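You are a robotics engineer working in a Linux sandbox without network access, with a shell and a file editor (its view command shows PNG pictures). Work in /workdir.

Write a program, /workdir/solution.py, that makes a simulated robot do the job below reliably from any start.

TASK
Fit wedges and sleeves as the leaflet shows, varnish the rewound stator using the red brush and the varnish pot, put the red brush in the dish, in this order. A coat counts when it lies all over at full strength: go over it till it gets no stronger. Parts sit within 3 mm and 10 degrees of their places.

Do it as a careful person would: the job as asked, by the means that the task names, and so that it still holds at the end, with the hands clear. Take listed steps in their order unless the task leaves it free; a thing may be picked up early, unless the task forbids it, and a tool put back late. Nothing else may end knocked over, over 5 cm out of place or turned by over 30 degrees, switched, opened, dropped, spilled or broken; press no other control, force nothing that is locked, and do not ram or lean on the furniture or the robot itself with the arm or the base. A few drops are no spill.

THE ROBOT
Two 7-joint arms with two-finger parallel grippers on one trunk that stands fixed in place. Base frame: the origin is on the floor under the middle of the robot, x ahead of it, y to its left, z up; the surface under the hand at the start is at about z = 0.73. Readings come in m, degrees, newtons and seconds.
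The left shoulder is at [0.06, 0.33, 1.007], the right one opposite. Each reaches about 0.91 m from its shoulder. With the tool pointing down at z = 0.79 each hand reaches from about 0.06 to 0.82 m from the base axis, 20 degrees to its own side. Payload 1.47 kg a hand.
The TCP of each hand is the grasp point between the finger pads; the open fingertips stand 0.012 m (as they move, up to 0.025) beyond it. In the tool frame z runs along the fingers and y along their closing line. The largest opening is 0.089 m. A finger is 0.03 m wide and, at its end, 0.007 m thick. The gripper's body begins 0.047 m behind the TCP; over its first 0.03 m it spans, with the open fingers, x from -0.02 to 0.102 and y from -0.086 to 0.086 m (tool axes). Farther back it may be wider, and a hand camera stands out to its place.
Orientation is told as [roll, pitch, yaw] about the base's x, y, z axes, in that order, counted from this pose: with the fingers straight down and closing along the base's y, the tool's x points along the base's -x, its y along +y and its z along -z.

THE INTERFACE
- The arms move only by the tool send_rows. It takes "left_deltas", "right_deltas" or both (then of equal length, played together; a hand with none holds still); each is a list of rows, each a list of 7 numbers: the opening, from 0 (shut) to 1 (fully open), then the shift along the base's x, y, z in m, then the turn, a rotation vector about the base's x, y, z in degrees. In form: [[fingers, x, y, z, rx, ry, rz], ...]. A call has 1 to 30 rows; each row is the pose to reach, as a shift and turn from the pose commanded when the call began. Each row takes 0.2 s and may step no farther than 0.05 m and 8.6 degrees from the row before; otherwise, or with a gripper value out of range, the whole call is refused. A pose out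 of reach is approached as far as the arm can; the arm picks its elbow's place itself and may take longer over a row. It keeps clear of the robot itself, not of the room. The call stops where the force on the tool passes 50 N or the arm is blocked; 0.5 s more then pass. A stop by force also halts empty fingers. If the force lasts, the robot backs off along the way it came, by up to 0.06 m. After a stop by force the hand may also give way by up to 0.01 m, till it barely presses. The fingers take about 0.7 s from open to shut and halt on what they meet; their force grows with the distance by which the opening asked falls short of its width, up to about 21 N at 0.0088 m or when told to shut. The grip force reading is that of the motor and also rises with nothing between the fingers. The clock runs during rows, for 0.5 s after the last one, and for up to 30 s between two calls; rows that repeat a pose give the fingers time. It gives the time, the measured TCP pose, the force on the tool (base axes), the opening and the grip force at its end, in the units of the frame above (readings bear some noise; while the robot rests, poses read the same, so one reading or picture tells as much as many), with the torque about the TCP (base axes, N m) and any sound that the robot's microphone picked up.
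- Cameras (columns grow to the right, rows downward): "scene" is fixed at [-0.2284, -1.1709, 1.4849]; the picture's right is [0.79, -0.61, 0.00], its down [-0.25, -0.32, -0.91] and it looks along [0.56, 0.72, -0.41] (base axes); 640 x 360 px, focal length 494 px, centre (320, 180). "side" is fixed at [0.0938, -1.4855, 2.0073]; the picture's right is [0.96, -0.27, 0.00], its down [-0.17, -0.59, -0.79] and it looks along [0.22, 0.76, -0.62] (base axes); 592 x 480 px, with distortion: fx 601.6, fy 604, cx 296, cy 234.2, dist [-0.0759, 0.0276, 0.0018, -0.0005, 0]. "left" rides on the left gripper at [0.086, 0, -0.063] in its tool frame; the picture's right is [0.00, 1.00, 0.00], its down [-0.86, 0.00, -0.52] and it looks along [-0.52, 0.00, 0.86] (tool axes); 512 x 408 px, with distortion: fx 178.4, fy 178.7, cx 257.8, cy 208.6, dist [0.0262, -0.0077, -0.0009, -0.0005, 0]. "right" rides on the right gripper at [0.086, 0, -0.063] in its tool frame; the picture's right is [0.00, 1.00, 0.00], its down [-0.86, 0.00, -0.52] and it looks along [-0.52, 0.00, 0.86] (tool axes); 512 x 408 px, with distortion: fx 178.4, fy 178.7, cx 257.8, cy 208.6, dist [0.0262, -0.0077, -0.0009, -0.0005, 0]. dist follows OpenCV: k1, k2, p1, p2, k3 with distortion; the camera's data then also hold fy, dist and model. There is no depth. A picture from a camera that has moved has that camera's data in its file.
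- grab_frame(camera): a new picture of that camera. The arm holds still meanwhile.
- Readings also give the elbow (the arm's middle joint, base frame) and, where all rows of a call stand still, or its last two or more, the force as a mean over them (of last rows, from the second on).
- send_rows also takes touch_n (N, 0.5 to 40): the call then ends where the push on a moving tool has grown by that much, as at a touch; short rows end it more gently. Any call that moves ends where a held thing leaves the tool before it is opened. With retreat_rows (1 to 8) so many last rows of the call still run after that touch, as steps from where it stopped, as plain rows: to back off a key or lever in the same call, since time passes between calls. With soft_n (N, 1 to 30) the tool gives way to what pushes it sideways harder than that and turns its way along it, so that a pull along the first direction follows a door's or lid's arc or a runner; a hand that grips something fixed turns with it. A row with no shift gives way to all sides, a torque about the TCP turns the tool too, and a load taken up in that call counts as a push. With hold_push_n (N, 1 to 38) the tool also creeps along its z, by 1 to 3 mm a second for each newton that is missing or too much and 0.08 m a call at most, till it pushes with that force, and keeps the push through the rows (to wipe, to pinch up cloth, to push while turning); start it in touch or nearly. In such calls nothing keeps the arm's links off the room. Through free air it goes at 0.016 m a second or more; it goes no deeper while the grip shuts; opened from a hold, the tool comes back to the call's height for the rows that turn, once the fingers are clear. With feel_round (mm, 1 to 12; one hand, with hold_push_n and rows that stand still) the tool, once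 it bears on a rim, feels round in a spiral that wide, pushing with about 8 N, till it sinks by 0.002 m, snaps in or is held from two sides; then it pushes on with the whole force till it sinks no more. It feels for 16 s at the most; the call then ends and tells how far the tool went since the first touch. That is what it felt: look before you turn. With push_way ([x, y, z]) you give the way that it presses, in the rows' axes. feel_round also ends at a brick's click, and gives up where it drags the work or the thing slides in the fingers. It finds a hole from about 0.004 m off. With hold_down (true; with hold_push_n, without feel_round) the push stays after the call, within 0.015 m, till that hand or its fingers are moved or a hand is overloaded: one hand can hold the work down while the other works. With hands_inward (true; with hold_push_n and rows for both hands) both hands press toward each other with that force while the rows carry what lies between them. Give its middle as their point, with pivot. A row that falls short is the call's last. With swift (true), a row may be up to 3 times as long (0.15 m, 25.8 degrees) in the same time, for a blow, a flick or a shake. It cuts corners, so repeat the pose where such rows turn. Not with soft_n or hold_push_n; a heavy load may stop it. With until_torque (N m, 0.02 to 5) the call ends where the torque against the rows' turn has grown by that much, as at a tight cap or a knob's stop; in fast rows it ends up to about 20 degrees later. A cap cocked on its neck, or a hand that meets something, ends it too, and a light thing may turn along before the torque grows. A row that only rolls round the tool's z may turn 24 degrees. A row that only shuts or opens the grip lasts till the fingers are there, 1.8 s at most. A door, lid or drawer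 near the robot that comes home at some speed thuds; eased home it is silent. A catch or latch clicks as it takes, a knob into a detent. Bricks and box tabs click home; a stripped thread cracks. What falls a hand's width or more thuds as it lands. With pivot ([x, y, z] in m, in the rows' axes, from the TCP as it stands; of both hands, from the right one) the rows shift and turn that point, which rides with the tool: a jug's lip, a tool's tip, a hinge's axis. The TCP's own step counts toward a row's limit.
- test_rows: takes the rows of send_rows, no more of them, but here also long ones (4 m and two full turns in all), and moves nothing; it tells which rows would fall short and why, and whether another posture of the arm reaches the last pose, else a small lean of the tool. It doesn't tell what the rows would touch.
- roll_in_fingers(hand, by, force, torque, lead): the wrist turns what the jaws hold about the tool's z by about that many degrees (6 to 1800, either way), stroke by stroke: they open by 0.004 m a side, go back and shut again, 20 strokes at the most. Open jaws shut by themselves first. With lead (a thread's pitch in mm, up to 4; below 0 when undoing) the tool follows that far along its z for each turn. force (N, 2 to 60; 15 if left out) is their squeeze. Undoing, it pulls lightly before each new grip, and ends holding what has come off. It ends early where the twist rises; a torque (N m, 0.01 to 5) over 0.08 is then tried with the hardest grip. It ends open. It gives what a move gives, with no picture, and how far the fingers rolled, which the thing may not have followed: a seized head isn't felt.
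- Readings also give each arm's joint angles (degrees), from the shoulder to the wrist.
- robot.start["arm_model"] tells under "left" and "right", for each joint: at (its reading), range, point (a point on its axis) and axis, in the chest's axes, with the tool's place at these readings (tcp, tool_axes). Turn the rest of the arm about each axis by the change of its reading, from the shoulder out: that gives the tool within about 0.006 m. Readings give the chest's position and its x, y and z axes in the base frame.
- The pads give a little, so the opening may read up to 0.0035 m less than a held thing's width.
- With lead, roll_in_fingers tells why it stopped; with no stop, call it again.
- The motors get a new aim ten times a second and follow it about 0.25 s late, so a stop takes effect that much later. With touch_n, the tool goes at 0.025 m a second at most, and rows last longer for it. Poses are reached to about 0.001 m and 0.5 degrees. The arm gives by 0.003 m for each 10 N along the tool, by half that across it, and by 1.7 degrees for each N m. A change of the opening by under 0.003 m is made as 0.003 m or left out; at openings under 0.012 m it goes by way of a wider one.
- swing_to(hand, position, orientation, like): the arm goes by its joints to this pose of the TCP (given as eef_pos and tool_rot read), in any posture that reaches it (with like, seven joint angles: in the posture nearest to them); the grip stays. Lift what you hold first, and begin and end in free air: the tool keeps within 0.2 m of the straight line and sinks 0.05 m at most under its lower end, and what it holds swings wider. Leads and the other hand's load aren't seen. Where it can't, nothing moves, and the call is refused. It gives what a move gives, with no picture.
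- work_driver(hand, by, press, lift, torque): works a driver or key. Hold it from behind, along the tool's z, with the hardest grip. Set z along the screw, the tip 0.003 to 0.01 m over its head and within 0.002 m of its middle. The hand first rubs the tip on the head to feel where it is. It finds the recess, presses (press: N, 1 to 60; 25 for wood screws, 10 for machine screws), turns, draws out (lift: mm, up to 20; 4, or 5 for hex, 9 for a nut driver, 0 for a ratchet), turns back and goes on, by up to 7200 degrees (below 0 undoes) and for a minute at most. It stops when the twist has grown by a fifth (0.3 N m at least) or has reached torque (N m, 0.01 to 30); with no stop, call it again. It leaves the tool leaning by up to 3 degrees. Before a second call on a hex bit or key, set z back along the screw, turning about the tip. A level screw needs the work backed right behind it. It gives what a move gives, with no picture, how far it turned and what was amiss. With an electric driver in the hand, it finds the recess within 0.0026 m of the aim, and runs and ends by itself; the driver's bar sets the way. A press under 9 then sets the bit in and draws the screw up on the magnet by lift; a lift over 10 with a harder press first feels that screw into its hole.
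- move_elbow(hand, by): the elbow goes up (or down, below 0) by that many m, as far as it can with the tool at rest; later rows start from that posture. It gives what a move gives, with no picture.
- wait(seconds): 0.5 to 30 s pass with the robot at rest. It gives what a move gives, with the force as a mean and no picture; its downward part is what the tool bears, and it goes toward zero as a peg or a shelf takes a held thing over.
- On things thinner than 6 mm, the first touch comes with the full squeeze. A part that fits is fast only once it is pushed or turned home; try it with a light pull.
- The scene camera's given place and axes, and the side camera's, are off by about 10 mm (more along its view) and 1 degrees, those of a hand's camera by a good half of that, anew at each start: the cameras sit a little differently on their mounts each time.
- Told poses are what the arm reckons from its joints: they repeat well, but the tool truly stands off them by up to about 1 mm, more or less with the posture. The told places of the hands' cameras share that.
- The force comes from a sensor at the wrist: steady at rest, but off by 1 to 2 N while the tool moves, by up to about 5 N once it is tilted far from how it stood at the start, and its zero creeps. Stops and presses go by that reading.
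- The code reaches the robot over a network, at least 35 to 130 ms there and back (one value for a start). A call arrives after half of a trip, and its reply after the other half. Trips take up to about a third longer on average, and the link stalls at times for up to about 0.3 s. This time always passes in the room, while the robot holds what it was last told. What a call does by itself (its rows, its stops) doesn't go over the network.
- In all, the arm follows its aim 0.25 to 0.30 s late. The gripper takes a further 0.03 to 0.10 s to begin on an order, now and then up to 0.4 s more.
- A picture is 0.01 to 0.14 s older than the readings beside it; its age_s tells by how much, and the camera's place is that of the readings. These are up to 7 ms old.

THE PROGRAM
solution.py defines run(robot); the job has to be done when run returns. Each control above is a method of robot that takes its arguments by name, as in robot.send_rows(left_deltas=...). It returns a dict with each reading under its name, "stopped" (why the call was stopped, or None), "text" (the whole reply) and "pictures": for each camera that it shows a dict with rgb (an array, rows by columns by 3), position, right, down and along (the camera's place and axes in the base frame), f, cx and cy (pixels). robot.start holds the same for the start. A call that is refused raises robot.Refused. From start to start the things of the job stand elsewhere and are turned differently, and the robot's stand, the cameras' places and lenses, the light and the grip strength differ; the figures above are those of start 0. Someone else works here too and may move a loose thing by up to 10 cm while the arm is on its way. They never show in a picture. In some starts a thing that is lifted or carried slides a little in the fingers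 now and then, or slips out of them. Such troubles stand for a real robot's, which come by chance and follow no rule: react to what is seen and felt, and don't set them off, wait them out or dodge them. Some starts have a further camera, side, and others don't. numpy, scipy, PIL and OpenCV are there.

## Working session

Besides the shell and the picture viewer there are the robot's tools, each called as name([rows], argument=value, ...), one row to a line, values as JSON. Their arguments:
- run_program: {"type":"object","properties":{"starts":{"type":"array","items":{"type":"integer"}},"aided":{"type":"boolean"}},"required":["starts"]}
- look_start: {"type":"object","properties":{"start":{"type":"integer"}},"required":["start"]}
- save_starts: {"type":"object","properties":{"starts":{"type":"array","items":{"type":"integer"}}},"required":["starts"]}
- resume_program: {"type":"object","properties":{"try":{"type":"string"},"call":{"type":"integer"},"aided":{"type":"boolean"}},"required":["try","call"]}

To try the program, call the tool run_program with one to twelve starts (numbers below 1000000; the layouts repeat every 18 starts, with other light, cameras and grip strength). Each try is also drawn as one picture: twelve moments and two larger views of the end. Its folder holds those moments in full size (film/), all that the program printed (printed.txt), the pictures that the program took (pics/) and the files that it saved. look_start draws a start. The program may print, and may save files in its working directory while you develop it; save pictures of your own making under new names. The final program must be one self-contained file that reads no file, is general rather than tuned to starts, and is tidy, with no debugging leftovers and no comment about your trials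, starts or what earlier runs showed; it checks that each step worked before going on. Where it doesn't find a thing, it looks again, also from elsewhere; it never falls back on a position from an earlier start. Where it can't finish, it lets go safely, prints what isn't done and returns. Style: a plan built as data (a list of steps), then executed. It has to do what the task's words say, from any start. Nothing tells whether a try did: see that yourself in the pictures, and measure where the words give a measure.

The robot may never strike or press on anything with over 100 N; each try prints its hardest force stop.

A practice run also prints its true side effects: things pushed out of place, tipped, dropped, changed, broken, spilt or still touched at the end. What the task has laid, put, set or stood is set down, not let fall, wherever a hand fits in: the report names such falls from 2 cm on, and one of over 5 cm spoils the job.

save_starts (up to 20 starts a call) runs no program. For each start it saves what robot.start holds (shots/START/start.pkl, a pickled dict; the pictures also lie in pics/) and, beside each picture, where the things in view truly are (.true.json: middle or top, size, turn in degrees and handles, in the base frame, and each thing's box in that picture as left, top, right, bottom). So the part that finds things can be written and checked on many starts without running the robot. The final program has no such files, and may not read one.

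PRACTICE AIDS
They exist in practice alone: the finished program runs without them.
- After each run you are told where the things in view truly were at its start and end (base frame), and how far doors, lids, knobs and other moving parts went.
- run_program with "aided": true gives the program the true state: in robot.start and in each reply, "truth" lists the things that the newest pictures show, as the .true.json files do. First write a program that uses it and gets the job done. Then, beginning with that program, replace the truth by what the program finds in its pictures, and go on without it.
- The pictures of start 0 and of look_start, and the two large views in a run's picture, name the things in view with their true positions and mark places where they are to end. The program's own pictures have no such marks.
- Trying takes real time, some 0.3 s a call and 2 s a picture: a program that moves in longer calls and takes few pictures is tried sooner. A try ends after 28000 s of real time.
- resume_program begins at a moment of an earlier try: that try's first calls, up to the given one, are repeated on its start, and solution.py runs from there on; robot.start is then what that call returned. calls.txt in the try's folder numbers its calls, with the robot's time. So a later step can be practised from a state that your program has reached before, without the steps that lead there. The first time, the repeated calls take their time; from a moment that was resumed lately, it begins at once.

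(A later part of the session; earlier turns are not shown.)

```bash
cd /workdir; cat src/a_base.py src/b_stator.py
```

```text
"""Wedge, sleeve and varnish a rewound stator.

The left hand fits the wedges and sleeves, the right hand works the brush.
All things are found in the pictures of the two hand cameras.
Lengths are in metres and angles in degrees, in the robot's base frame.
"""
from collections import namedtuple

import cv2
import numpy as np
from numpy.lib.stride_tricks import sliding_window_view
from scipy.optimize import least_squares, linear_sum_assignment
from scipy.spatial.transform import Rotation

# ------------------------------------------------------------------ the robot
SHOULDER = {"left": np.array([0.06, 0.33, 1.007]), "right": np.array([0.06, -0.33, 1.007])}
WRIST_BEHIND, WRIST_ASIDE = 0.247, 0.076    # the wrist's centre, from the TCP
UPPER_ARM, UPPER_ARM_KINK, FOREARM, FOREARM_KINK = 0.2977, 10.16, 0.3512, 12.75
STRETCH_RANGE = (0.24, 0.632)               # usable distance from shoulder to wrist
FULL_GAP = 0.0887
FINGERTIP, FINGER_HALF = 0.0245, 0.015      # end of the shut fingers beyond the TCP; half their width
CAMERA_IN_TOOL = np.array([0.086, 0.0, -0.063])
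UP, CLOSING = np.array([0.0, 0.0, 1.0]), np.array([0.0, 1.0, 0.0])    # of the base; of the tool


class Trouble(Exception):
    """A step did not go as planned."""


# ------------------------------------------------------------------- geometry
def wrap(angle):
    return (angle + 180.0) % 360.0 - 180.0


def unit(vector):
    return vector / np.linalg.norm(vector, axis=-1, keepdims=True)


def toward(azimuth):
    """Level unit vector(s) in that direction."""
    a = np.radians(azimuth)
    return np.stack([np.cos(a), np.sin(a), np.zeros_like(a)], -1)


def azimuth_of(vector):
    return np.degrees(np.arctan2(vector[..., 1], vector[..., 0]))


def at_height(point, z):
    return np.array([point[0], point[1], z])


def level_distance(a, b):
    return np.linalg.norm((np.asarray(a) - b)[..., :2], axis=-1)


def tool_axes(heading, lean):
    """Tool axes (columns) with the camera toward `heading` and the fingers leaning that way."""
    return Rotation.from_euler("ZY", [heading, -lean], degrees=True).as_matrix() * [1, -1, -1]


def plumb(lean):
    """The way(s) straight down, in the frame of a tool that leans so."""
    a = np.radians(lean)
    return np.stack([-np.sin(a), np.zeros_like(a), np.cos(a)], -1)


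class Pose(namedtuple("Pose", "position heading lean")):
    """A pose of the TCP in which the fingers close along a level line."""

    @property
    def axes(self):
        return tool_axes(self.heading, self.lean)

    @property
    def roll_pitch_yaw(self):
        return [0.0, float(self.lean), float(wrap(self.heading + 180.0))]

    @classmethod
    def putting(cls, in_tool, place, heading, lean):
        """The pose that brings the tool point `in_tool` to `place`."""
        return cls(place - tool_axes(heading, lean) @ in_tool, heading, lean)

    def shifted(self, shift):
        return self._replace(position=self.position + shift)

    def to_base(self, in_tool):
        return self.position + in_tool @ self.axes.T


def gripper_boxes(gap):
    """Low and high corners, in the tool frame, of boxes that hold the gripper."""
    half = gap / 2
    boxes = [[(-FINGER_HALF, -half - 0.008, 0.012), (FINGER_HALF, half + 0.008, FINGERTIP)],
             [(-FINGER_HALF, -half - 0.013, -0.016), (FINGER_HALF, half + 0.013, 0.012)],
             [(-FINGER_HALF, -half - 0.035, -0.03), (FINGER_HALF, half + 0.035, -0.016)],
             [(-FINGER_HALF, -half / 1.5 - 0.058, -0.047), (FINGER_HALF, half / 1.5 + 0.058, -0.03)],
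             [(-0.036, -0.056, -0.25), (0.036, 0.056, -0.047)],
             [(-0.055, -0.02, -0.12), (0.0, 0.02, -0.078)],
             [(0.0, -0.025, -0.10), (0.107, 0.025, -0.063)]]
    return np.moveaxis(np.array(boxes), 1, 0)


def clearance(pose, gap, obstacles):
    """Least distance between the gripper and these points."""
    low, high = gripper_boxes(gap)
    points = ((obstacles - pose.position) @ pose.axes)[:, None]
    return np.linalg.norm(np.maximum(0, np.maximum(low - points, points - high)), axis=-1).min()


def corner(a, b, opposite):
    """The angle between the sides a and b of a triangle."""
    return np.degrees(np.arccos(np.clip((a * a + b * b - opposite ** 2) / (2 * a * b), -1, 1)))


# Distance from shoulder to wrist, the angles of the wrist's three joints, and all seven joints as they read.
Posture = namedtuple("Posture", "stretch bend swivel twist joints")


# ------------------------------------------------------------------- pictures
class View:
    """One picture of a hand camera. Colours are scaled so that the table reads about (1, 1, 1)."""

    def __init__(self, picture, arm):
        self.rgb = (picture["rgb"] / arm.table_colour).astype(np.float32)
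        self.matrix = np.array([[picture["f"], 0, picture["cx"]],
                                [0, picture.get("fy", picture["f"]), picture["cy"]], [0, 0, 1]])
        self.distortion = np.array(picture.get("dist", np.zeros(5)), float)
        axes = np.array([picture["right"], picture["down"], picture["along"]]).T
        self.told = np.array(picture["position"]), Rotation.from_matrix(axes).as_matrix()
        self.hand, self.gap = (arm.position, arm.axes), arm.gap
        self.remount(arm.mount)
        self.clear = self.clear_of_gripper()

    def clear_of_gripper(self):
        """1 where the picture shows the room, 0 where it may show the gripper."""
        clear = np.ones(self.rgb.shape[:2], np.float32)
        half, end = self.gap / 2, FINGERTIP - 0.0125 * (self.gap / FULL_GAP) ** 2
        for side in (-1, 1):
            inner = side * (half - 0.002) if self.gap > 0.012 else 0.0
            outlines = [[(inner, end + 0.002), (side * (half + 0.010), end + 0.002),
                         (side * (half + 0.017), 0.012), (side * (half + 0.017), -0.02), (inner, -0.02)],
                        [(inner, -0.008), (side * (half + 0.02), -0.008), (side * (half / 1.5 + 0.062), -0.036),
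                         (side * (half / 1.5 + 0.062), -0.05), (0.0, -0.05)],
                        [(0.0, -0.04), (side * 0.1, -0.04), (side * 0.1, -0.06), (0.0, -0.06)]]
            for outline in outlines:
                corners = np.array([(x, y, z) for x in (-0.017, 0.018) for y, z in outline])
                pixels = self.project(self.to_base(corners))
                cv2.fillConvexPoly(clear, cv2.convexHull(np.round(pixels).astype(np.int32)), 0)
        return cv2.erode(clear, np.ones((7, 7)), borderValue=0)

    def remount(self, mount):
        """`mount`: the camera's shift and turn (radians) from its told place, in its own axes."""
        position, axes = self.told
        self.position = position + axes @ mount[:3]
        self.axes = axes @ Rotation.from_rotvec(mount[3:]).as_matrix()

    @property
    def in_tool(self):
        position, axes = self.hand
        return (self.position - position) @ axes

    def to_base(self, in_tool):
        """Where points of the tool frame are at the moment of the picture."""
        position, axes = self.hand
        return position + in_tool @ axes.T

    def project(self, points):
        local = (points - self.position) @ self.axes
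        depth = np.maximum(local[..., 2], 1e-3)
        x, y = np.clip(local[..., 0] / depth, -1.9, 1.9), np.clip(local[..., 1] / depth, -1.9, 1.9)
        k1, k2, p1, p2, k3 = self.distortion
        r2 = x * x + y * y
        radial = 1 + r2 * (k1 + r2 * (k2 + r2 * k3))
        u = x * radial + 2 * p1 * x * y + p2 * (r2 + 2 * x * x)
        v = y * radial + 2 * p2 * x * y + p1 * (r2 + 2 * y * y)
        return np.stack([u, v], -1) * np.diag(self.matrix)[:2] + self.matrix[:2, 2]

    def ray(self, pixel):
        flat = cv2.undistortPoints(np.array([[pixel]], float), self.matrix, self.distortion)[0, 0]
        return unit(self.axes @ np.append(flat, 1.0))

    def sample(self, image, points):
        """What `image` (this picture, or a map made of it) shows at these points."""
        pixels = self.project(points).astype(np.float32)
        grid = pixels.reshape(-1, pixels.shape[-2], 2)
        values = cv2.remap(image, grid, None, cv2.INTER_LINEAR)
        return values.reshape(pixels.shape[:-1] + image.shape[2:])


# --------------------------------------------------------------------- motion
class Arm:
    ROW_SHIFT, ROW_TURN = 0.045, 8.0

    def __init__(self, robot, side):
        self.robot, self.side = robot, side
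        self.mount, self.table_colour = np.zeros(6), np.ones(3)
        self.read(robot.start)
        self.opening = self.gap

    def read(self, reply):
        """Takes over the readings of a reply and returns why the call was stopped, if it was."""
        turn = Rotation.from_euler("xyz", reply[self.side + "_tool_rot"], degrees=True)
        self.position = np.array(reply[self.side + "_eef_pos"])
        self.axes = turn.as_matrix() * [-1, 1, -1]
        self.force = np.array(reply[self.side + "_force"])
        self.gap = reply[self.side + "_finger_gap"]
        return reply["stopped"]

    @property
    def pose(self):
        lean = np.degrees(np.arctan2(self.axes[2, 0], -self.axes[2, 2]))
        return Pose(self.position, azimuth_of(self.axes[:, 1]) + 90.0, lean)

    def to_base(self, in_tool):
        return self.position + in_tool @ self.axes.T

    def outward(self, point):
        return azimuth_of(point - SHOULDER[self.side])

    def posture(self, pose):
        """How the arm stands at this pose with its elbow up."""
        shoulder, axes = SHOULDER[self.side], pose.axes
        along = axes[:, 2]
        behind = pose.position - WRIST_BEHIND * along - shoulder
        forearm = toward(azimuth_of(behind))
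        for _ in range(4):
            across = unit(forearm - (forearm @ along) * along + 1e-9)
            wrist = behind - WRIST_ASIDE * across
            stretch, plane = np.linalg.norm(wrist), azimuth_of(wrist)
            rise = np.degrees(np.arcsin(wrist[2] / stretch))
            slope = np.radians(rise - corner(stretch, FOREARM, UPPER_ARM) - FOREARM_KINK)
            forearm = np.cos(slope) * toward(plane) + np.sin(slope) * UP
        left = toward(plane + 90.0)
        bend = np.degrees(np.arccos(np.clip(forearm @ along, -1, 1)))
        swivel = np.degrees(np.arctan2(along @ left, along @ np.cross(left, forearm)))
        twist = np.degrees(np.arctan2(across @ axes[:, 1], across @ axes[:, 0]))
        mirror = 1.0 if self.side == "right" else -1.0
        joints = [mirror * plane, 90.0 - rise - corner(stretch, UPPER_ARM, FOREARM) - UPPER_ARM_KINK, 0.0,
                  180.0 - corner(UPPER_ARM, FOREARM, stretch) + UPPER_ARM_KINK + FOREARM_KINK,
                  mirror * swivel, bend, -mirror * twist]
        return Posture(stretch, bend, swivel, twist, np.array(joints))

    def slack(self, pose):
        """How far the pose is from the arm's limits: about 1 where it is easy, below 0 where it is out of bounds."""
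        stretch, bend, swivel, twist, _ = self.posture(pose)
        return min((STRETCH_RANGE[1] + 0.008 - stretch) / 0.035, (stretch - STRETCH_RANGE[0] + 0.015) / 0.06,
                   (bend - 14) / 22, (124 - abs(swivel)) / 30, (170 - abs(twist)) / 42)

    def within_reach(self, pose):
        """The pose, drawn toward the shoulder as far as needed."""
        while (self.posture(pose).stretch > STRETCH_RANGE[1]
               and level_distance(pose.position, SHOULDER[self.side]) > 0.3):
            pose = pose.shifted(-0.004 * toward(self.outward(pose.position)))
        return pose

    def path(self, start, end, step=ROW_SHIFT, turn_step=ROW_TURN):
        """Poses in even steps from `start` to `end`; the wrist turns the way its joint allows."""
        turn = wrap(end.heading - start.heading)
        turn += 360.0 * np.round((self.posture(end).twist - self.posture(start).twist - turn) / 360.0)
        tilt, shift = end.lean - start.lean, end.position - start.position
        count = int(max(np.linalg.norm(shift) / step, np.hypot(turn, tilt) / turn_step)) + 1
        return [Pose(start.position + t * shift, start.heading + t * turn, start.lean + t * tilt)
                for t in np.arange(1, count + 1) / count]

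    def rows(self, poses):
        return [(pose.position - self.position).tolist()
                + Rotation.from_matrix(pose.axes @ self.axes.T).as_rotvec(degrees=True).tolist() for pose in poses]

    def call(self, control, **arguments):
        """Works a control of the robot and returns why it was stopped, if it was."""
        try:
            return self.read(getattr(self.robot, control)(**arguments))
        except self.robot.Refused as refusal:
            raise Trouble(str(refusal)) from refusal

    def send(self, rows, **options):
        """`rows`: shifts and turns. The fingers go to their opening meanwhile."""
        opening = float(np.clip(self.opening / FULL_GAP, 0, 1))
        return self.call("send_rows", **{self.side + "_deltas": [[opening, *row] for row in rows]}, **options)

    def shift(self, shifts, **options):
        """Goes through these shifts from the pose that the arm was last told."""
        return self.send([[*map(float, shift), 0.0, 0.0, 0.0] for shift in shifts], **options)

    def rest(self):
        """Lets the arm come to rest, and returns the force on the tool."""
        self.call("wait", seconds=0.5)
        return self.force

    def set_fingers(self, opening):
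        self.opening = opening
        self.shift(np.zeros((4, 3)))

    def move(self, *waypoints, row_shift=ROW_SHIFT, **options):
        """Goes through the waypoints in free air."""
        waypoints = list(waypoints)
        for _ in range(4 * len(waypoints) + 4):
            legs = [self.path(a, b, row_shift) for a, b in zip([self.pose] + waypoints, waypoints)]
            rows = self.rows(sum(legs, []) + waypoints[-1:])
            askew = np.array(self.rows([self.pose])[0][3:])
            if np.linalg.norm(askew) > 0.55:
                count = int(np.linalg.norm(askew) / self.ROW_TURN) + 1
                legs[0] = [self.pose] * count + legs[0]
                rows = [[0.0] * 3 + (askew * (k + 1) / count).tolist() for k in range(count)] + rows
            count = min(30, sum(np.cumprod([abs(row[5]) < 160 for row in rows])))
            stopped = self.send(rows[:count], **options)
            if stopped:
                raise Trouble(stopped)
            if count == len(rows):
                break
            passed = np.searchsorted(np.cumsum([len(leg) for leg in legs]), count, "right")
            waypoints = waypoints[min(passed, len(waypoints) - 1):]
        last = self.rows(waypoints[-1:])[0]
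        if np.linalg.norm(last[:3]) > 0.006 or np.linalg.norm(last[3:]) > 3:
            raise Trouble(f"the {self.side} arm does not get to its pose")

    def travel(self, *waypoints):
        """Goes far, high over the things, by the joints: so the elbow stays up and off the walls."""
        for waypoint in waypoints:
            for pose in self.path(self.pose, waypoint, 0.14, 50.0):
                pose = self.within_reach(pose)
                stopped = self.call("swing_to", hand=self.side, position=pose.position.tolist(),
                                    orientation=pose.roll_pitch_yaw, like=self.posture(pose).joints.tolist())
                if stopped:
                    raise Trouble(stopped)

    def settle(self, pose, point=np.zeros(3), within=0.0005):
        """Corrects what a move has left, till the tool point `point` stands where the pose has it."""
        for _ in range(3):
            if level_distance(self.position + self.axes @ point, pose.to_base(point)) < within:
                return
            self.move(pose)

    def feel_along(self, shift, force):
        """Goes slowly by `shift`; true if a touch ended that."""
        count = min(30, int(np.linalg.norm(shift) / 0.001) + 1)
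        return bool(self.shift(np.linspace(shift / count, shift, count), touch_n=force))

    def look(self):
        self.rest()
        return View(self.robot.grab_frame(camera=self.side)["pictures"][self.side], self)

    def pose_to_see(self, target, height, twist, lean, slant=12.0):
        """A pose with the camera at `height` and `target` in the part of the picture that the fingers leave free."""
        heading = self.outward(target) + twist
        camera = at_height(target, height) + (height - target[2]) * np.tan(np.radians(slant - lean)) * toward(heading)
        return self.within_reach(Pose.putting(CAMERA_IN_TOOL, camera, heading, lean))



# ----------------------------------------------------------------- the things
TABLE = 0.7305
WORK_AREA = (np.array([0.24, -0.60]), np.array([1.0, 0.56]))

# The stator. Angles count from the first slot of the leaflet; the odd slots come wedged.
CORE_TOP, COIL_TOP = 0.8195, 0.8455
BORE, CHANNEL, COPPER_END, SLOT_WIDTH = 0.047, (0.050, 0.0537), 0.058, 0.0067
SLOT_COUNT, SLOT_RADIUS, WEDGE_PROUD = 18, 0.0519, 0.0075
COIL_BAND, HOUSING = (0.059, 0.083), 0.093
LEAD_RADIUS, COLLAR_TOP, LEAD_TOP = 0.112, 0.835, 0.891
LEADS = ((42.0, "yellow"), (74.0, "blue"), (106.0, "yellow"), (138.0, "blue"))

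# Mixes of red, green and blue that are about 0 on grey, wood and card, and about 1 on that colour.
TINTS = {"red": (1.0, -2.0, 1.0), "copper": (2.0, -3.0, 1.0), "yellow": (-1.5, 2.5, -1.0), "blue": (-1.2, 0.2, 1.0)}


def tint(view, name):
    """Map of how strongly each pixel has that colour."""
    return view.rgb @ np.float32(TINTS[name]) / (view.rgb.mean(-1) + 0.15)


def level_grid(low, high, z, step):
    x, y = np.meshgrid(np.arange(low[0], high[0] + step / 2, step), np.arange(low[1], high[1] + step / 2, step),
                       indexing="ij")
    return np.stack([x, y, np.full_like(x, z)], -1)


def square_round(centre, half, step):
    return level_grid(centre - half, centre + half, centre[2], step)


def peak(scores):
    """Index (with fractions) and value of the best score."""
    index = np.array(np.unravel_index(scores.argmax(), scores.shape))
    best, fine = scores[tuple(index)], index.astype(float)
    for axis, step in enumerate(np.eye(scores.ndim, dtype=int)):
        if 0 < index[axis] < scores.shape[axis] - 1:
            before, after = scores[tuple(index - step)], scores[tuple(index + step)]
            fine[axis] += (after - before) / (2 * (2 * best - before - after) + 1e-9)
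    return fine, best


def slide(values, weights):
    """The weighted sum of the map round each of its points."""
    padded = np.pad(np.float32(values), len(weights) // 2, mode="edge")
    return cv2.matchTemplate(padded, np.float32(weights), cv2.TM_CCORR)


def table_colour_in(views):
    """The commonest colour on the work area."""
    grid = level_grid((0.42, -0.55), (0.80, 0.50), TABLE, 0.005)
    colours = np.concatenate([view.sample(view.rgb, grid)[view.sample(view.clear, grid) > 0.99] for view in views])
    colours = colours[(colours.min(1) > 40) & (colours.max(1) < 250)]
    chroma = np.log(colours[:, [0, 2]] / colours[:, 1:2])
    counts = np.histogram2d(*chroma.T, 80, [[-0.4, 0.4], [-0.5, 0.3]])[0]
    commonest = (peak(cv2.GaussianBlur(counts, (0, 0), 1.5))[0] + 0.5) * 0.01 + [-0.4, -0.5]
    return np.median(colours[np.linalg.norm(chroma - commonest, axis=1) < 0.03], 0)


def plan_map(views, feature, grid, masks):
    """Mean of a feature over the views that show each grid point within their mask."""
    weights = np.array([view.sample(mask, grid) for view, mask in zip(views, masks)])
    values = np.array([view.sample(feature(view).astype(np.float32), grid) for view in views])
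    return (values * weights).sum(0) / (weights.sum(0) + 1e-3)


# ------------------------------------------------------------ seeing the stator
class Stator(namedtuple("Stator", "centre yaw")):
    """`centre`: where the axis meets the top of the core."""

    def point(self, angle, radius, z=CORE_TOP):
        rise = np.multiply.outer(np.asarray(z) - CORE_TOP, UP)
        return self.centre + np.asarray(radius)[..., None] * toward(self.yaw + np.asarray(angle)) + rise

    def slot(self, number):
        return self.point(number * 360.0 / SLOT_COUNT, SLOT_RADIUS)

    def coils(self):
        """Points on the top of the coils and the housing."""
        round_it = np.arange(0.0, 360.0, 3.0)[:, None]
        radii, heights = np.array([0.060, 0.065, 0.072, 0.083, HOUSING]), np.array([COIL_TOP] * 4 + [0.83])
        return self.point(round_it, radii, heights).reshape(-1, 3)

    def leads(self, but=None):
        """Points on the leads."""
        angles = np.array([angle for angle, _ in LEADS if angle != but])[:, None]
        return self.point(angles, LEAD_RADIUS, np.linspace(0.80, LEAD_TOP, 16)).reshape(-1, 3)


def spot_coils(views):
    """Rough centre of the ring of copper coils, or None."""
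    step = 0.003
    grid = level_grid(*WORK_AREA, COIL_TOP - 0.006, step)
    copper = plan_map(views, lambda view: np.clip(tint(view, "copper") - 0.3, 0, 0.5) * 2, grid,
                      [view.clear for view in views])
    radius = np.linalg.norm(square_round(np.zeros(3), 36 * step, step), axis=-1)
    band, beside = (radius > COIL_BAND[0]) & (radius < COIL_BAND[1]), (radius < 0.04) | (abs(radius - 0.1) < 0.008)
    index, score = peak(slide(copper, band / band.sum() - beside / beside.sum()))
    return np.append(WORK_AREA[0] + index * step, CORE_TOP) if score > 0.35 else None


def spot_slots(view, near):
    """The stator as one close view shows it, with its turn known up to a slot's pitch; and the score."""
    step, size, search = 0.0006, 100, 30
    grid = square_round(near, (size + search) * step, step)
    steel = np.clip(view.rgb[..., 2] / (view.rgb[..., 0] + 0.05), 0.3, 1.0)
    steel, seen = view.sample(steel, grid), view.sample(view.clear, grid)
    offsets = square_round(np.zeros(3), size * step, step)
    ring = abs(np.linalg.norm(offsets, axis=-1) - 0.054) < 0.004
    waves = np.radians(SLOT_COUNT * azimuth_of(offsets))
    plain, cosine, sine = (cv2.matchTemplate((steel - 0.65) * seen, np.float32(ring * pattern / ring.sum()), cv2.TM_CCORR)
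                           for pattern in (1.0, -np.cos(waves), -np.sin(waves)))
    index, score = peak(np.hypot(cosine, sine) + 0.3 * plain)
    i, j = np.round(index).astype(int)
    yaw = np.degrees(np.arctan2(sine[i, j], cosine[i, j])) / SLOT_COUNT
    return Stator(near + np.append(index - search, 0) * step, yaw), score


def turn_by_leads(views, stators):
    """The stators turned by whole slots till the coloured leads are where they belong, or None if that isn't clear."""
    pitch = 360.0 / SLOT_COUNT
    first = stators[0].yaw
    stators = [stator._replace(yaw=first + (stator.yaw - first + pitch / 2) % pitch - pitch / 2) for stator in stators]
    turns, heights = np.arange(SLOT_COUNT) * pitch, np.linspace(COLLAR_TOP - 0.012, COLLAR_TOP - 0.002, 4)
    scores = np.zeros(SLOT_COUNT)
    for view, stator in zip(views, stators):
        for angle, colour in LEADS:
            points = stator.point(angle + turns[:, None], LEAD_RADIUS, heights[None, :])
            colours = cv2.dilate(np.clip(tint(view, colour), 0, 0.7) * view.clear, np.ones((3, 3)))
            scores += view.sample(colours, points).mean(1)
    second, best = np.sort(scores)[-2:]
    if best < 1.3 * second:
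        return None
    return [stator._replace(yaw=stator.yaw + turns[scores.argmax()]) for stator in stators]


def slot_patterns(view, stator, number, wedged, step, size):
    """Orthonormal patterns of which the picture of a slot is made, whatever the light on its faces."""
    radial = toward(stator.yaw + number * 360.0 / SLOT_COUNT)
    along, across = np.mgrid[-size:size + 1, -size:size + 1] * step
    radius = along + SLOT_RADIUS + 0.001

    def box(low, high, width, shift=(0.0, 0.0)):
        inside = np.minimum(np.minimum(radius - shift[0] - low, high - radius + shift[0]), width / 2 - abs(across - shift[1]))
        return np.clip(inside / step + 0.5, 0, 1)

    sight = stator.slot(number) - view.position
    faces = [np.clip((BORE - np.hypot(radius, across)) / step + 0.5, 0, 1),
             np.maximum(box(*CHANNEL, SLOT_WIDTH), box(BORE, CHANNEL[1], 0.002)), box(CHANNEL[1], COPPER_END, SLOT_WIDTH)]
    if wedged:
        slant = np.array([sight @ radial, sight @ np.cross(UP, radial)]) / -sight[2]
        wedge = [box(SLOT_RADIUS - 0.0015, SLOT_RADIUS + 0.0015, 0.006, slant * h) for h in np.linspace(0, WEDGE_PROUD, 8)]
        faces = [face * (1 - np.max(wedge, 0)) for face in faces] + [wedge[-1], np.max(wedge, 0) - wedge[-1]]
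    blur = 0.7 * np.linalg.norm(sight) / view.matrix[0, 0] / step
    patterns = [np.ones_like(along), along, across] + [cv2.GaussianBlur(face, (0, 0), blur) for face in faces]
    return np.float32(np.linalg.qr(np.reshape(patterns, (len(patterns), -1)).T)[0])


def slot_pixel(view, stator, number, wedged, search):
    """Where the picture shows a slot that is expected within `search` of its place, or None."""
    step, size = 0.0004, 17
    margin = int(search / step)
    radial = toward(stator.yaw + number * 360.0 / SLOT_COUNT)
    frame = np.array([radial, np.cross(UP, radial)]) * step
    offsets = np.moveaxis(np.mgrid[-size - margin:size + margin + 1, -size - margin:size + margin + 1], 0, -1)
    grid = stator.slot(number) + 0.001 * radial + offsets @ frame
    if view.sample(view.clear, grid[margin:-margin, margin:-margin]).min() < 0.5:
        return None
    windows = sliding_window_view(view.sample(view.rgb, grid), (2 * size + 1,) * 2, (0, 1))
    windows = windows.reshape(*windows.shape[:3], -1)
    parts = ((windows @ slot_patterns(view, stator, number, wedged, step, size)) ** 2).sum(2)
    index, explained = peak(parts[..., 3:].sum(-1) / ((windows ** 2).sum((2, 3)) - parts[..., :3].sum(-1) + 1e-6))
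    if explained < 0.7 or abs(index - margin).max() > margin - 1:
        return None
    return view.project(stator.slot(number) + (index - margin) @ frame)


def slot_sightings(view, stator, wedged, search=0.0025):
    """Numbers of the slots that a view shows, and their pixels."""
    pixels = {number: slot_pixel(view, stator, number, number in wedged, search) for number in range(SLOT_COUNT)}
    numbers = [number for number, pixel in pixels.items() if pixel is not None]
    return np.array(numbers), np.reshape([pixels[number] for number in numbers], (-1, 2))


def calibrate(views, near, wedged):
    """The camera's true mount and the stator's place, from close views with the hand turned differently; or None."""
    spotted = [(view, *spot_slots(view, near)) for view in views]
    spotted = [(view, stator) for view, stator, score in spotted if score > 0.05]
    if len(spotted) < 3:
        return None
    views, guesses = zip(*spotted)
    guesses = turn_by_leads(views, guesses)
    if guesses is None:
        return None
    # Unknowns: the mount, the stator's centre and turn, and how far each view stands off its told place.
    expected = np.concatenate([np.zeros(6), near, [guesses[0].yaw], np.zeros(3 * len(views))])
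    spread = np.array([0.005, 0.005, 0.009] + [0.008] * 3 + [0.05, 0.05, 0.001, 5.0] + [0.0004] * 3 * len(views))

    def misfit(change):
        values = expected + change * spread
        errors = [change]
        for view, (numbers, pixels), shift in zip(views, sightings, values[10:].reshape(-1, 3)):
            view.remount(values[:6])
            errors.append((view.project(Stator(values[6:9] + shift, values[9]).slot(numbers)) - pixels).ravel() / 0.3)
        return np.concatenate(errors)

    change = np.zeros(len(expected))
    for search in (0.006, 0.002):
        sightings = [slot_sightings(view, stator, wedged, search) for view, stator in zip(views, guesses)]
        change = least_squares(misfit, change, loss="soft_l1", f_scale=1.5).x
        errors, values = misfit(change)[len(change):], expected + change * spread
        guesses = [Stator(values[6:9] + shift, values[9]) for shift in values[10:].reshape(-1, 3)]
    DBG.update(n=[len(s[0]) for s in sightings], e=errors*.3, sight=sightings, views=views, sh=values[10:])
    if len(errors) < 60 or np.median(abs(errors)) > 1.5 or abs(change).max() > 6:
        return None
    return values[:6], Stator(values[6:9], values[9])


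def refit(view, stator, wedged):
    """The stator shifted to where a close view shows it, or None if it isn't near its place."""
    numbers, pixels = slot_sightings(view, stator, wedged, 0.004)
    if len(numbers) < 4:
        return None

    def misfit(change):
        moved = Stator(stator.centre + np.append(change[:2], 0) / 1000, stator.yaw + change[2])
        return np.append((view.project(moved.slot(numbers)) - pixels).ravel(), change[2])

    fit = least_squares(misfit, np.zeros(3), loss="soft_l1", f_scale=0.3)
    DBG['refit'] = (len(numbers), fit.x.round(2), round(float(np.median(abs(fit.fun))), 2))
    if np.median(abs(fit.fun)) > 0.7 or abs(fit.x[2]) > 1.5:
        return None
    return Stator(stator.centre + np.append(fit.x[:2], 0) / 1000, stator.yaw + fit.x[2])
DBG = {}
```

```bash
cd /workdir; cat src/c_rods.py src/d_things.py src/e_work.py
```

```text
# ------------------------------------------------- seeing wedges and sleeves
# `stands`: the heights between which the part shows in its rack; `widths`: across its faces;
# `least`: how clearly it has to show.
Kind = namedtuple("Kind", "name colour length widths stands least")
WEDGE = Kind("wedge", "red", 0.064, (0.006, 0.003), (0.760, 0.800), 0.13)
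SLEEVES = {colour: Kind(colour + " sleeve", colour, 0.042, (0.008, 0.008), (0.742, 0.782), least)
           for colour, least in (("yellow", 0.3), ("blue", 0.14))}
CHAMFER = 0.001
Rod = namedtuple("Rod", "top down score")     # the upper end, the unit vector to the lower end, how clearly it shows


def past_stator(view, stator):
    """1 where neither gripper nor stator is in the picture."""
    clear = view.clear.copy()
    round_it = np.arange(0.0, 360.0, 15.0)
    bodies = [stator.point(round_it[:, None], HOUSING + 0.003, np.array([TABLE, COIL_TOP - 0.01]))]
    for angle, _ in LEADS:
        bodies.append(stator.point(angle + np.array([-4.0, 4.0])[:, None, None],
                                   np.array([HOUSING, LEAD_RADIUS + 0.008])[:, None], np.array([0.79, COLLAR_TOP + 0.003])))
        bodies.append(stator.point(angle + np.array([-3.0, 3.0])[:, None, None],
                                   LEAD_RADIUS + np.array([-0.006, 0.006])[:, None], np.array([COLLAR_TOP, LEAD_TOP])))
    for body in bodies:
        pixels = np.round(view.project(body.reshape(-1, 3))).astype(np.int32)
        cv2.fillConvexPoly(clear, cv2.convexHull(pixels), 0)
    return clear


def streaks(view, colour):
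    """Map of the narrow things of that colour."""
    return cv2.morphologyEx(np.clip(tint(view, colour), 0, None), cv2.MORPH_TOPHAT, np.ones((17, 17)))


def find_rods(views, kind, stator, area, slopes=((0, 0), (0.09, 0), (-0.09, 0), (0, 0.09), (0, -0.09))):
    """The parts of this kind that stand in the area (two corners), the clearest first."""
    step = 0.0015
    maps = [(view, streaks(view, kind.colour), past_stator(view, stator)) for view in views]
    grid = level_grid(*area, 0.0, step)
    heights = np.linspace(kind.stands[0] + 0.008, kind.stands[1] - 0.004, 4)
    layers = [np.dstack([cv2.GaussianBlur(np.minimum(strength, 0.6), (0, 0), 1.0), clear]) for _, strength, clear in maps]
    scores = np.zeros(grid.shape[:2], np.float32)
    for slope in slopes:
        votes, voters = np.zeros((2, *grid.shape[:2]), np.float32)
        for view, layer in zip(views, layers):
            samples = [view.sample(layer, grid + np.append((z - heights.mean()) * np.array(slope), z)) for z in heights]
            value, seen = np.moveaxis(np.min(samples, 0), -1, 0)
            votes += np.log(value + 0.02) * (seen > 0.99)
            voters += seen > 0.99
        scores = np.maximum(scores, np.exp(votes / np.maximum(voters, 1)) * (voters >= 2))
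    scores = cv2.GaussianBlur(scores, (0, 0), 0.7)
    summits = np.argwhere((scores == cv2.dilate(scores, np.ones((19, 19)))) & (scores > kind.least))
    rods = [Rod(*fit_rod(maps, kind, grid[i, j]), scores[i, j] / kind.least) for i, j in summits]
    return sorted(rods, key=lambda rod: -rod.score)


def fit_rod(maps, kind, near):
    """Upper end and direction of the line near that place that runs best along the middle of the streaks."""
    heights = np.linspace(kind.stands[0] + 0.008, kind.stands[1] - 0.005, 6)
    rises = heights - heights.mean()
    offsets = np.linspace(-1, 1, 25) * (kind.widths[0] / 2 + 0.005)
    middle, slope = near[:2], np.zeros(2)
    for _ in range(3):
        line = np.column_stack([middle + rises[:, None] * slope, heights])
        equations, errors = [np.diag([0.4, 0.4, 0.002, 0.002])], [np.append(0.4 * (near[:2] - middle), -0.002 * slope)]
        for view, strength, clear in maps:
            sight = unit(line.mean(0) - view.position)
            aside = np.cross(sight, np.append(slope, 1.0))
            trust = np.clip(np.linalg.norm(aside) * 2.5, 0, 1)
            aside = unit(aside)
            cuts = line[:, None] + offsets[:, None] * aside
            profiles = view.sample(strength, cuts)
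            weights = np.clip(profiles - 0.3 * profiles.max(1, keepdims=True), 0, None)
            usable = trust * (profiles.max(1) > 0.15) * (view.sample(clear, cuts).min(1) > 0.99)
            equations.append(np.column_stack([np.tile(aside[:2], (6, 1)), np.outer(rises, aside[:2])]) * usable[:, None])
            errors.append(weights @ offsets / (weights.sum(1) + 1e-6) * usable)
        change = np.linalg.lstsq(np.vstack(equations), np.concatenate(errors), rcond=None)[0]
        middle, slope = middle + change[:2], slope + change[2:]
    top = np.append(middle + (kind.stands[1] - heights.mean()) * slope, kind.stands[1])
    return top, -unit(np.append(slope, 1.0))


def spot_rack(views, kinds, stator):
    """Rough middle of the parts of these kinds, or None."""
    rods = [rod for kind in kinds for rod in find_rods(views, kind, stator, WORK_AREA, slopes=[(0, 0)])]
    if not rods:
        return None
    tops = np.array([rod.top for rod in rods])
    close = level_distance(tops[:, None], tops) < 0.115
    group = tops[close[(close @ np.array([rod.score - 0.9 for rod in rods])).argmax()]]
    return (group.mean(0) + np.median(group, 0)) / 2


def rod_is_there(view, kind, rod):
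    """Whether the picture shows the part where it is expected."""
    down = np.linspace(0.004, 0.03, 8)[:, None, None] * rod.down
    aside = np.linspace(-0.002, 0.002, 3)[:, None] * unit(np.cross(rod.top - view.position, rod.down))
    return np.median(view.sample(streaks(view, kind.colour), rod.top + down + aside).max(1)) > 0.2


class Hold(namedtuple("Hold", "kind tip gap lean")):
    """How a part sits in the hand.

    `tip`: the middle of its free end (tool frame); `gap`: its width between the pads;
    `lean`: that of the hand when the part hangs straight down.
    """

    @property
    def down(self):
        return plumb(self.lean)


def tip_offset(views, hold):
    """How far the free end of the held part lies ahead of its expected place, or None if it isn't seen.

    The views have different things behind the part. Sideways, the pads keep it in place.
    """
    step, ahead = 0.0003, plumb(hold.lean - 90.0)
    forward, across = np.arange(-0.016, 0.02, step), np.arange(-10, 11) * step
    strip = hold.tip + forward[:, None, None] * ahead + across[:, None] * CLOSING
    colours = np.array([view.sample(view.rgb, view.to_base(strip)) for view in views])
    amount = colours @ np.float32(TINTS[hold.kind.colour])
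    purity = cv2.blur((amount / (colours.mean(-1) + 0.15)).min(0), (5, 3))
    excess = np.clip(purity.max(1), 0, 0.3) - 0.15
    first = (excess > 0).argmax()
    end = first + np.cumsum(excess[first:]).argmax()
    if end - first < 8 or not 14 < end < len(forward) - 14:
        return None
    section = purity[end - 14:end - 4].mean(0)
    profile = amount[:, :, section > 0.7 * section.max()].mean(2)
    profile = profile[profile[:, end + 4:end + 14].max(1).argmin()]
    fall = np.clip(-np.diff(profile[end - 12:end + 10]), 0, None) ** 2
    edge = forward[end - 12] + step * (0.5 + np.arange(len(fall)) @ fall / (fall.sum() + 1e-9))
    return (edge + CHAMFER - (sum(hold.kind.widths) - hold.gap) / 2) * ahead


def is_fitted(view, kind, stator, number):
    """Whether a picture from above shows a part of this kind in its seat."""
    colours = tint(view, kind.colour)
    if kind is WEDGE:
        angles = (number + np.array([-1, 0, 1]))[:, None] * 360.0 / SLOT_COUNT + np.linspace(-2, 2, 5)
        before, own, after = view.sample(colours, stator.point(angles, SLOT_RADIUS)).mean(1)
        DBG['fitted'] = round(float(2 * own / (before + after)), 2)
        return own > 0.66 * (before + after) / 2
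    middle = stator.point(number, LEAD_RADIUS, np.linspace(COLLAR_TOP + 0.012, COLLAR_TOP + 0.038, 8))
    aside = np.linspace(-0.002, 0.002, 3)[:, None] * unit(np.cross(middle[0] - view.position, UP))
    DBG['fitted'] = round(float(np.median(view.sample(colours, middle[:, None] + aside).max(1))), 2)
    return np.median(view.sample(colours, middle[:, None] + aside).max(1)) > 0.3


# ------------------------------------------- seeing the brush, pot and dish
FEATURES = {"red": lambda view: np.clip(2.0 * tint(view, "red"), 0, 1),
            "straw": lambda view: np.clip(3.0 * (1 - view.rgb[..., 2] / (view.rgb[..., 1] + 0.02)), 0, 1),
            "white": lambda view: np.clip(1.6 * (view.rgb.min(-1) - 0.85), 0, 1),
            "dark": lambda view: np.clip(1.6 * (0.9 - view.rgb[..., 2]), 0, 1)}

# A patch of a thing as seen from above: a rounded box between `ends` that stands out from a margin round it.
Patch = namedtuple("Patch", "feature weight ends half_width rounding margin")
# `height`: where the patches lie; `period`: the turn after which the thing looks the same; `least`: the score it needs.
Shape = namedtuple("Shape", "name height period least patches")
Place = namedtuple("Place", "centre yaw")

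BRUSH_HALF, HANDLE_END, BRUSH_THICK = 0.078, 0.021, 0.013    # from its middle; its yaw points to the bristles
POT_RIM, POT_RADIUS, DIP_DEPTH = 0.792, 0.045, 0.755
DISH_FLOOR, DISH_HALF = 0.734, (0.095, 0.03)                # the room in it for the ends of the brush
BRUSH = Shape("brush", 0.741, 360, 0.55, (Patch("red", 0.7, (-BRUSH_HALF, HANDLE_END), 0.0085, 0.006, 0.012),
                                          Patch("white", 0.15, (0.022, 0.046), 0.013, 0.0, 0.008),
                                          Patch("straw", 0.15, (0.046, BRUSH_HALF), 0.013, 0.0, 0.008)))
POT = Shape("pot", POT_RIM, 0, 0.68, tuple(Patch(feature, 0.5, (-POT_RADIUS, POT_RADIUS), POT_RADIUS, POT_RADIUS, 0.015)
                                           for feature in ("dark", "straw")))
DISH = Shape("dish", 0.744, 180, 0.64, (Patch("white", 1.0, (-0.099, 0.099), 0.042, 0.01, 0.02),))


def likeness(values, patch, yaw, step):
    """How well the patch, so turned, matches the map at each place (a correlation, at most 1)."""
    size = int((np.hypot(np.abs(patch.ends).max(), patch.half_width) + patch.margin) / step) + 1
    offsets = np.moveaxis(np.mgrid[-size:size + 1, -size:size + 1], 0, -1) * step
    along, across = offsets @ toward(yaw)[:2] - np.mean(patch.ends), offsets @ toward(yaw + 90.0)[:2]
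    beyond = np.array([abs(along) - np.ptp(patch.ends) / 2, abs(across) - patch.half_width]) + patch.rounding
    outside = np.linalg.norm(np.maximum(beyond, 0), axis=0) + np.minimum(beyond.max(0), 0) - patch.rounding
    inside, weights = np.clip(0.5 - outside / step, 0, 1), np.clip(0.5 - (outside - patch.margin) / step, 0, 1)
    weights /= weights.sum()
    pattern = inside - (inside * weights).sum()
    variance = slide(values ** 2, weights) - slide(values, weights) ** 2
    return slide(values, pattern * weights) / np.sqrt((pattern ** 2 * weights).sum() * (variance + 0.012))


def match(views, shape, stator, low, high, step, yaws):
    """The best place of the shape in this area, at one of these yaws or between them; and its score."""
    grid = level_grid(low, high, shape.height, step)
    masks = [past_stator(view, stator) for view in views]
    maps = [plan_map(views, FEATURES[patch.feature], grid, masks) for patch in shape.patches]
    scores = np.array([sum(patch.weight * likeness(values, patch, yaw, step) for patch, values in zip(shape.patches, maps))
                       for yaw in yaws])
    index, score = peak(scores)
    centre = np.append(low + index[1:] * step, shape.height)
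    return Place(centre, np.interp(index[0], range(len(yaws)), yaws)), score


def spot(views, shape, stator):
    """Rough place of a thing anywhere on the work area, or None."""
    place, score = match(views, shape, stator, *WORK_AREA, 0.004, np.arange(0.0, shape.period + 1, 10.0))
    DBG['spot'] = round(float(score), 2)
    return place if score > shape.least else None


def measure(view, shape, stator, near):
    """Exact place of a thing that a close view shows about as expected, or None."""
    yaws = near.yaw + np.arange(-15.0, 15.1, 2.5) if shape.period else [0.0]
    place, score = match([view], shape, stator, near.centre[:2] - 0.135, near.centre[:2] + 0.135, 0.0015, yaws)
    DBG['measure'] = round(float(score), 2)
    in_range = level_distance(place.centre, near.centre) < 0.025 and (not shape.period or abs(place.yaw - near.yaw) < 14)
    return place if score > 0.45 * shape.least and in_range else None


def lies_in(brush, dish):
    ends = brush.centre - dish.centre + np.outer([-BRUSH_HALF, BRUSH_HALF], toward(brush.yaw))
    return np.all(abs(ends @ toward(dish.yaw + np.array([0.0, 90.0])).T) < DISH_HALF)


def expected_ends(view, hold):
    """The angles from the tool's z under which the camera should see the two ends of the held brush's red handle."""
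    ends = hold.tip + np.outer([-2 * BRUSH_HALF, HANDLE_END - BRUSH_HALF], hold.down) - view.in_tool
    ends += np.outer([-0.0055, 0.006], plumb(hold.lean + 90.0))
    return np.degrees(np.arctan2(-ends[:, 0], ends[:, 2]))


def seen_ends(view):
    """The angles under which the picture shows those ends, or None."""
    step = 0.1
    points = view.in_tool * [1, 0, 1] + 0.13 * plumb(np.arange(0.0, 85.0, step))[:, None]
    r, g, b = view.sample(view.rgb, view.to_base(points + np.linspace(-0.003, 0.003, 7)[:, None] * CLOSING)).mean(1).T
    red = np.clip((r - g - 2 * abs(g - b)) / ((r + g + b) / 3 + 0.15), 0, 0.5)    # leaves copper and varnish out
    rise = np.convolve(red, np.append(np.linspace(0.1, 1, 20), np.linspace(-1, -0.1, 20)) / 11, "same")
    start = (sliding_window_view(red, 15).min(1) > 0.3).argmax() - 15
    if not 0 < start < 500:
        return None
    (first, up), (last, down) = peak(rise[start:start + 70]), peak(-rise[start + 215:start + 465])
    return (start + np.append(first, last + 215) - 0.5) * step if min(up, down) > 0.12 else None


def coat_strength(view, stator):
    """How amber each field of the coils' top is (24 round by 2 across); NaN where glare hides it."""
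    angles = (np.arange(24)[:, None] * 15.0 + np.linspace(2, 13, 12))[:, None, :, None]
    radii = (np.array([0.0635, 0.075])[:, None] + np.linspace(-0.004, 0.004, 9))[None, :, None, :]
    points = stator.point(angles, radii, COIL_TOP)
    colours = view.sample(view.rgb, points).reshape(24, 2, -1, 3)
    core = view.sample(view.rgb, stator.point(np.arange(360.0), np.array([[0.048], [0.052], [0.056]]))).mean((0, 1))
    amber = (colours[..., 1] - colours[..., 2] * core[1] / core[2]) / core[1]
    dull = colours[..., 1] <= np.median(colours[..., 1], 2)[..., None]
    amber, glare = (np.array([amber, colours[..., 2] / core[2]]) * dull).sum(-1) / dull.sum(-1)
    return np.where(glare < 0.85, amber, np.nan)


# ------------------------------------------------------------ the two workers
CARRY_HEIGHT = LEAD_TOP + 0.025     # of the lower end of a carried thing
GUARD = 10.0                        # newtons that end a move where nothing should be met
PARK = {"left": Pose(np.array([0.36, 0.40, 1.10]), 0.0, 0.0), "right": Pose(np.array([0.36, -0.40, 1.10]), 0.0, 0.0)}
SURVEY = {"left": [((0.42, 0.08, 1.15), -130, 0), ((0.55, 0.04, 1.15), -70, 25), ((0.55, 0.30, 1.10), 0, 20),
                   ((0.50, -0.10, 1.15), -30, 25)],
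          "right": [((0.42, -0.25, 1.15), 130, 0), ((0.55, -0.22, 1.15), 70, 25), ((0.60, -0.36, 1.15), 0, 25),
                    ((0.48, -0.02, 1.15), 30, 20)]}    # place of the camera, twist and lean


class Bench:
    """What is known of the stator. `lost`: it has to be looked for before it is worked on."""

    def __init__(self):
        self.stator, self.lost = None, True
        self.wedged = set(range(1, SLOT_COUNT, 2))

    def miss(self, why):
        self.lost = True
        return Trouble(why)


class Worker:
    """One arm with its camera."""

    def __init__(self, arm, bench):
        self.arm, self.bench = arm, bench
        self.views, self.hold = [], None

    @property
    def stator(self):
        return self.bench.stator

    def check_grip(self):
        """Makes sure that the fingers still have what they took."""
        if self.arm.gap < 0.55 * self.hold.gap:
            name, self.hold = self.hold.kind.name, None
            raise Trouble(f"the {name} has left the fingers")

    def park(self):
        """Lifts the hand straight out of the work, and takes it aside."""
        arm = self.arm
        arm.rest()
        if self.hold and arm.gap < 0.55 * self.hold.gap:
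            self.hold = None
        if arm.position[2] < 0.95:
            arm.move(arm.within_reach(arm.pose.shifted(0.04 * UP)), arm.within_reach(arm.pose.shifted(0.08 * UP)), row_shift=0.01)
        if level_distance(arm.position, PARK[arm.side].position) > 0.01:
            self.turn_to(PARK[arm.side])
        if not self.hold:
            arm.set_fingers(0.0)

    def turn_to(self, pose):
        """Goes to a pose high over the things; the hand turns while it points down, so that the wrist stays bent."""
        arm, now = self.arm, self.arm.pose
        risen = now._replace(position=at_height(now.position, max(now.position[2], pose.position[2] - 0.02)))
        heading = now.heading + arm.outward(pose.position) - arm.outward(now.position)
        arm.travel(risen, Pose(pose.position, heading, 0.0), pose._replace(lean=0.0), pose)

    def look_from(self, pose):
        self.arm.travel(pose)
        return self.arm.look()

    def survey(self):
        """Looks over the table from one place after another, and gives the views so far from the second on."""
        arm, self.views = self.arm, []
        for camera, twist, lean in SURVEY[arm.side]:
            heading = arm.outward(np.array(camera)) + twist
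            self.views.append(self.look_from(Pose.putting(CAMERA_IN_TOOL, np.array(camera), heading, lean)))
            if len(self.views) == 2 and np.all(arm.table_colour == 1):
                arm.table_colour = table_colour_in(self.views)
                for view in self.views:
                    view.rgb /= arm.table_colour
            if len(self.views) > 1:
                yield self.views

    def calibrate(self, near):
        """Finds the camera's mount, and returns the stator's place; None if the views don't tell."""
        arm = self.arm
        lift = 0.06 if self.hold else 0.0
        close = [self.look_from(arm.pose_to_see(near, height + lift, twist, lean))
                 for height, twist, lean in ((1.01, -100, 5), (1.04, -50, 25), (1.01, 0, 5), (1.04, 50, 25), (1.01, 100, 5))]
        result = calibrate(close, near, self.bench.wedged)
        if result is None:
            LOG('CALIBRATION FAILED')
            return None
        arm.mount, stator = result
        self.views += close
        for view in self.views:
            view.remount(arm.mount)
        LOG('stator', arm.side, stator.centre.round(4), round(stator.yaw, 1), (arm.mount * 1000).round(1), DBG['n'], np.median(abs(DBG['e'])).round(2))
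        return stator
```

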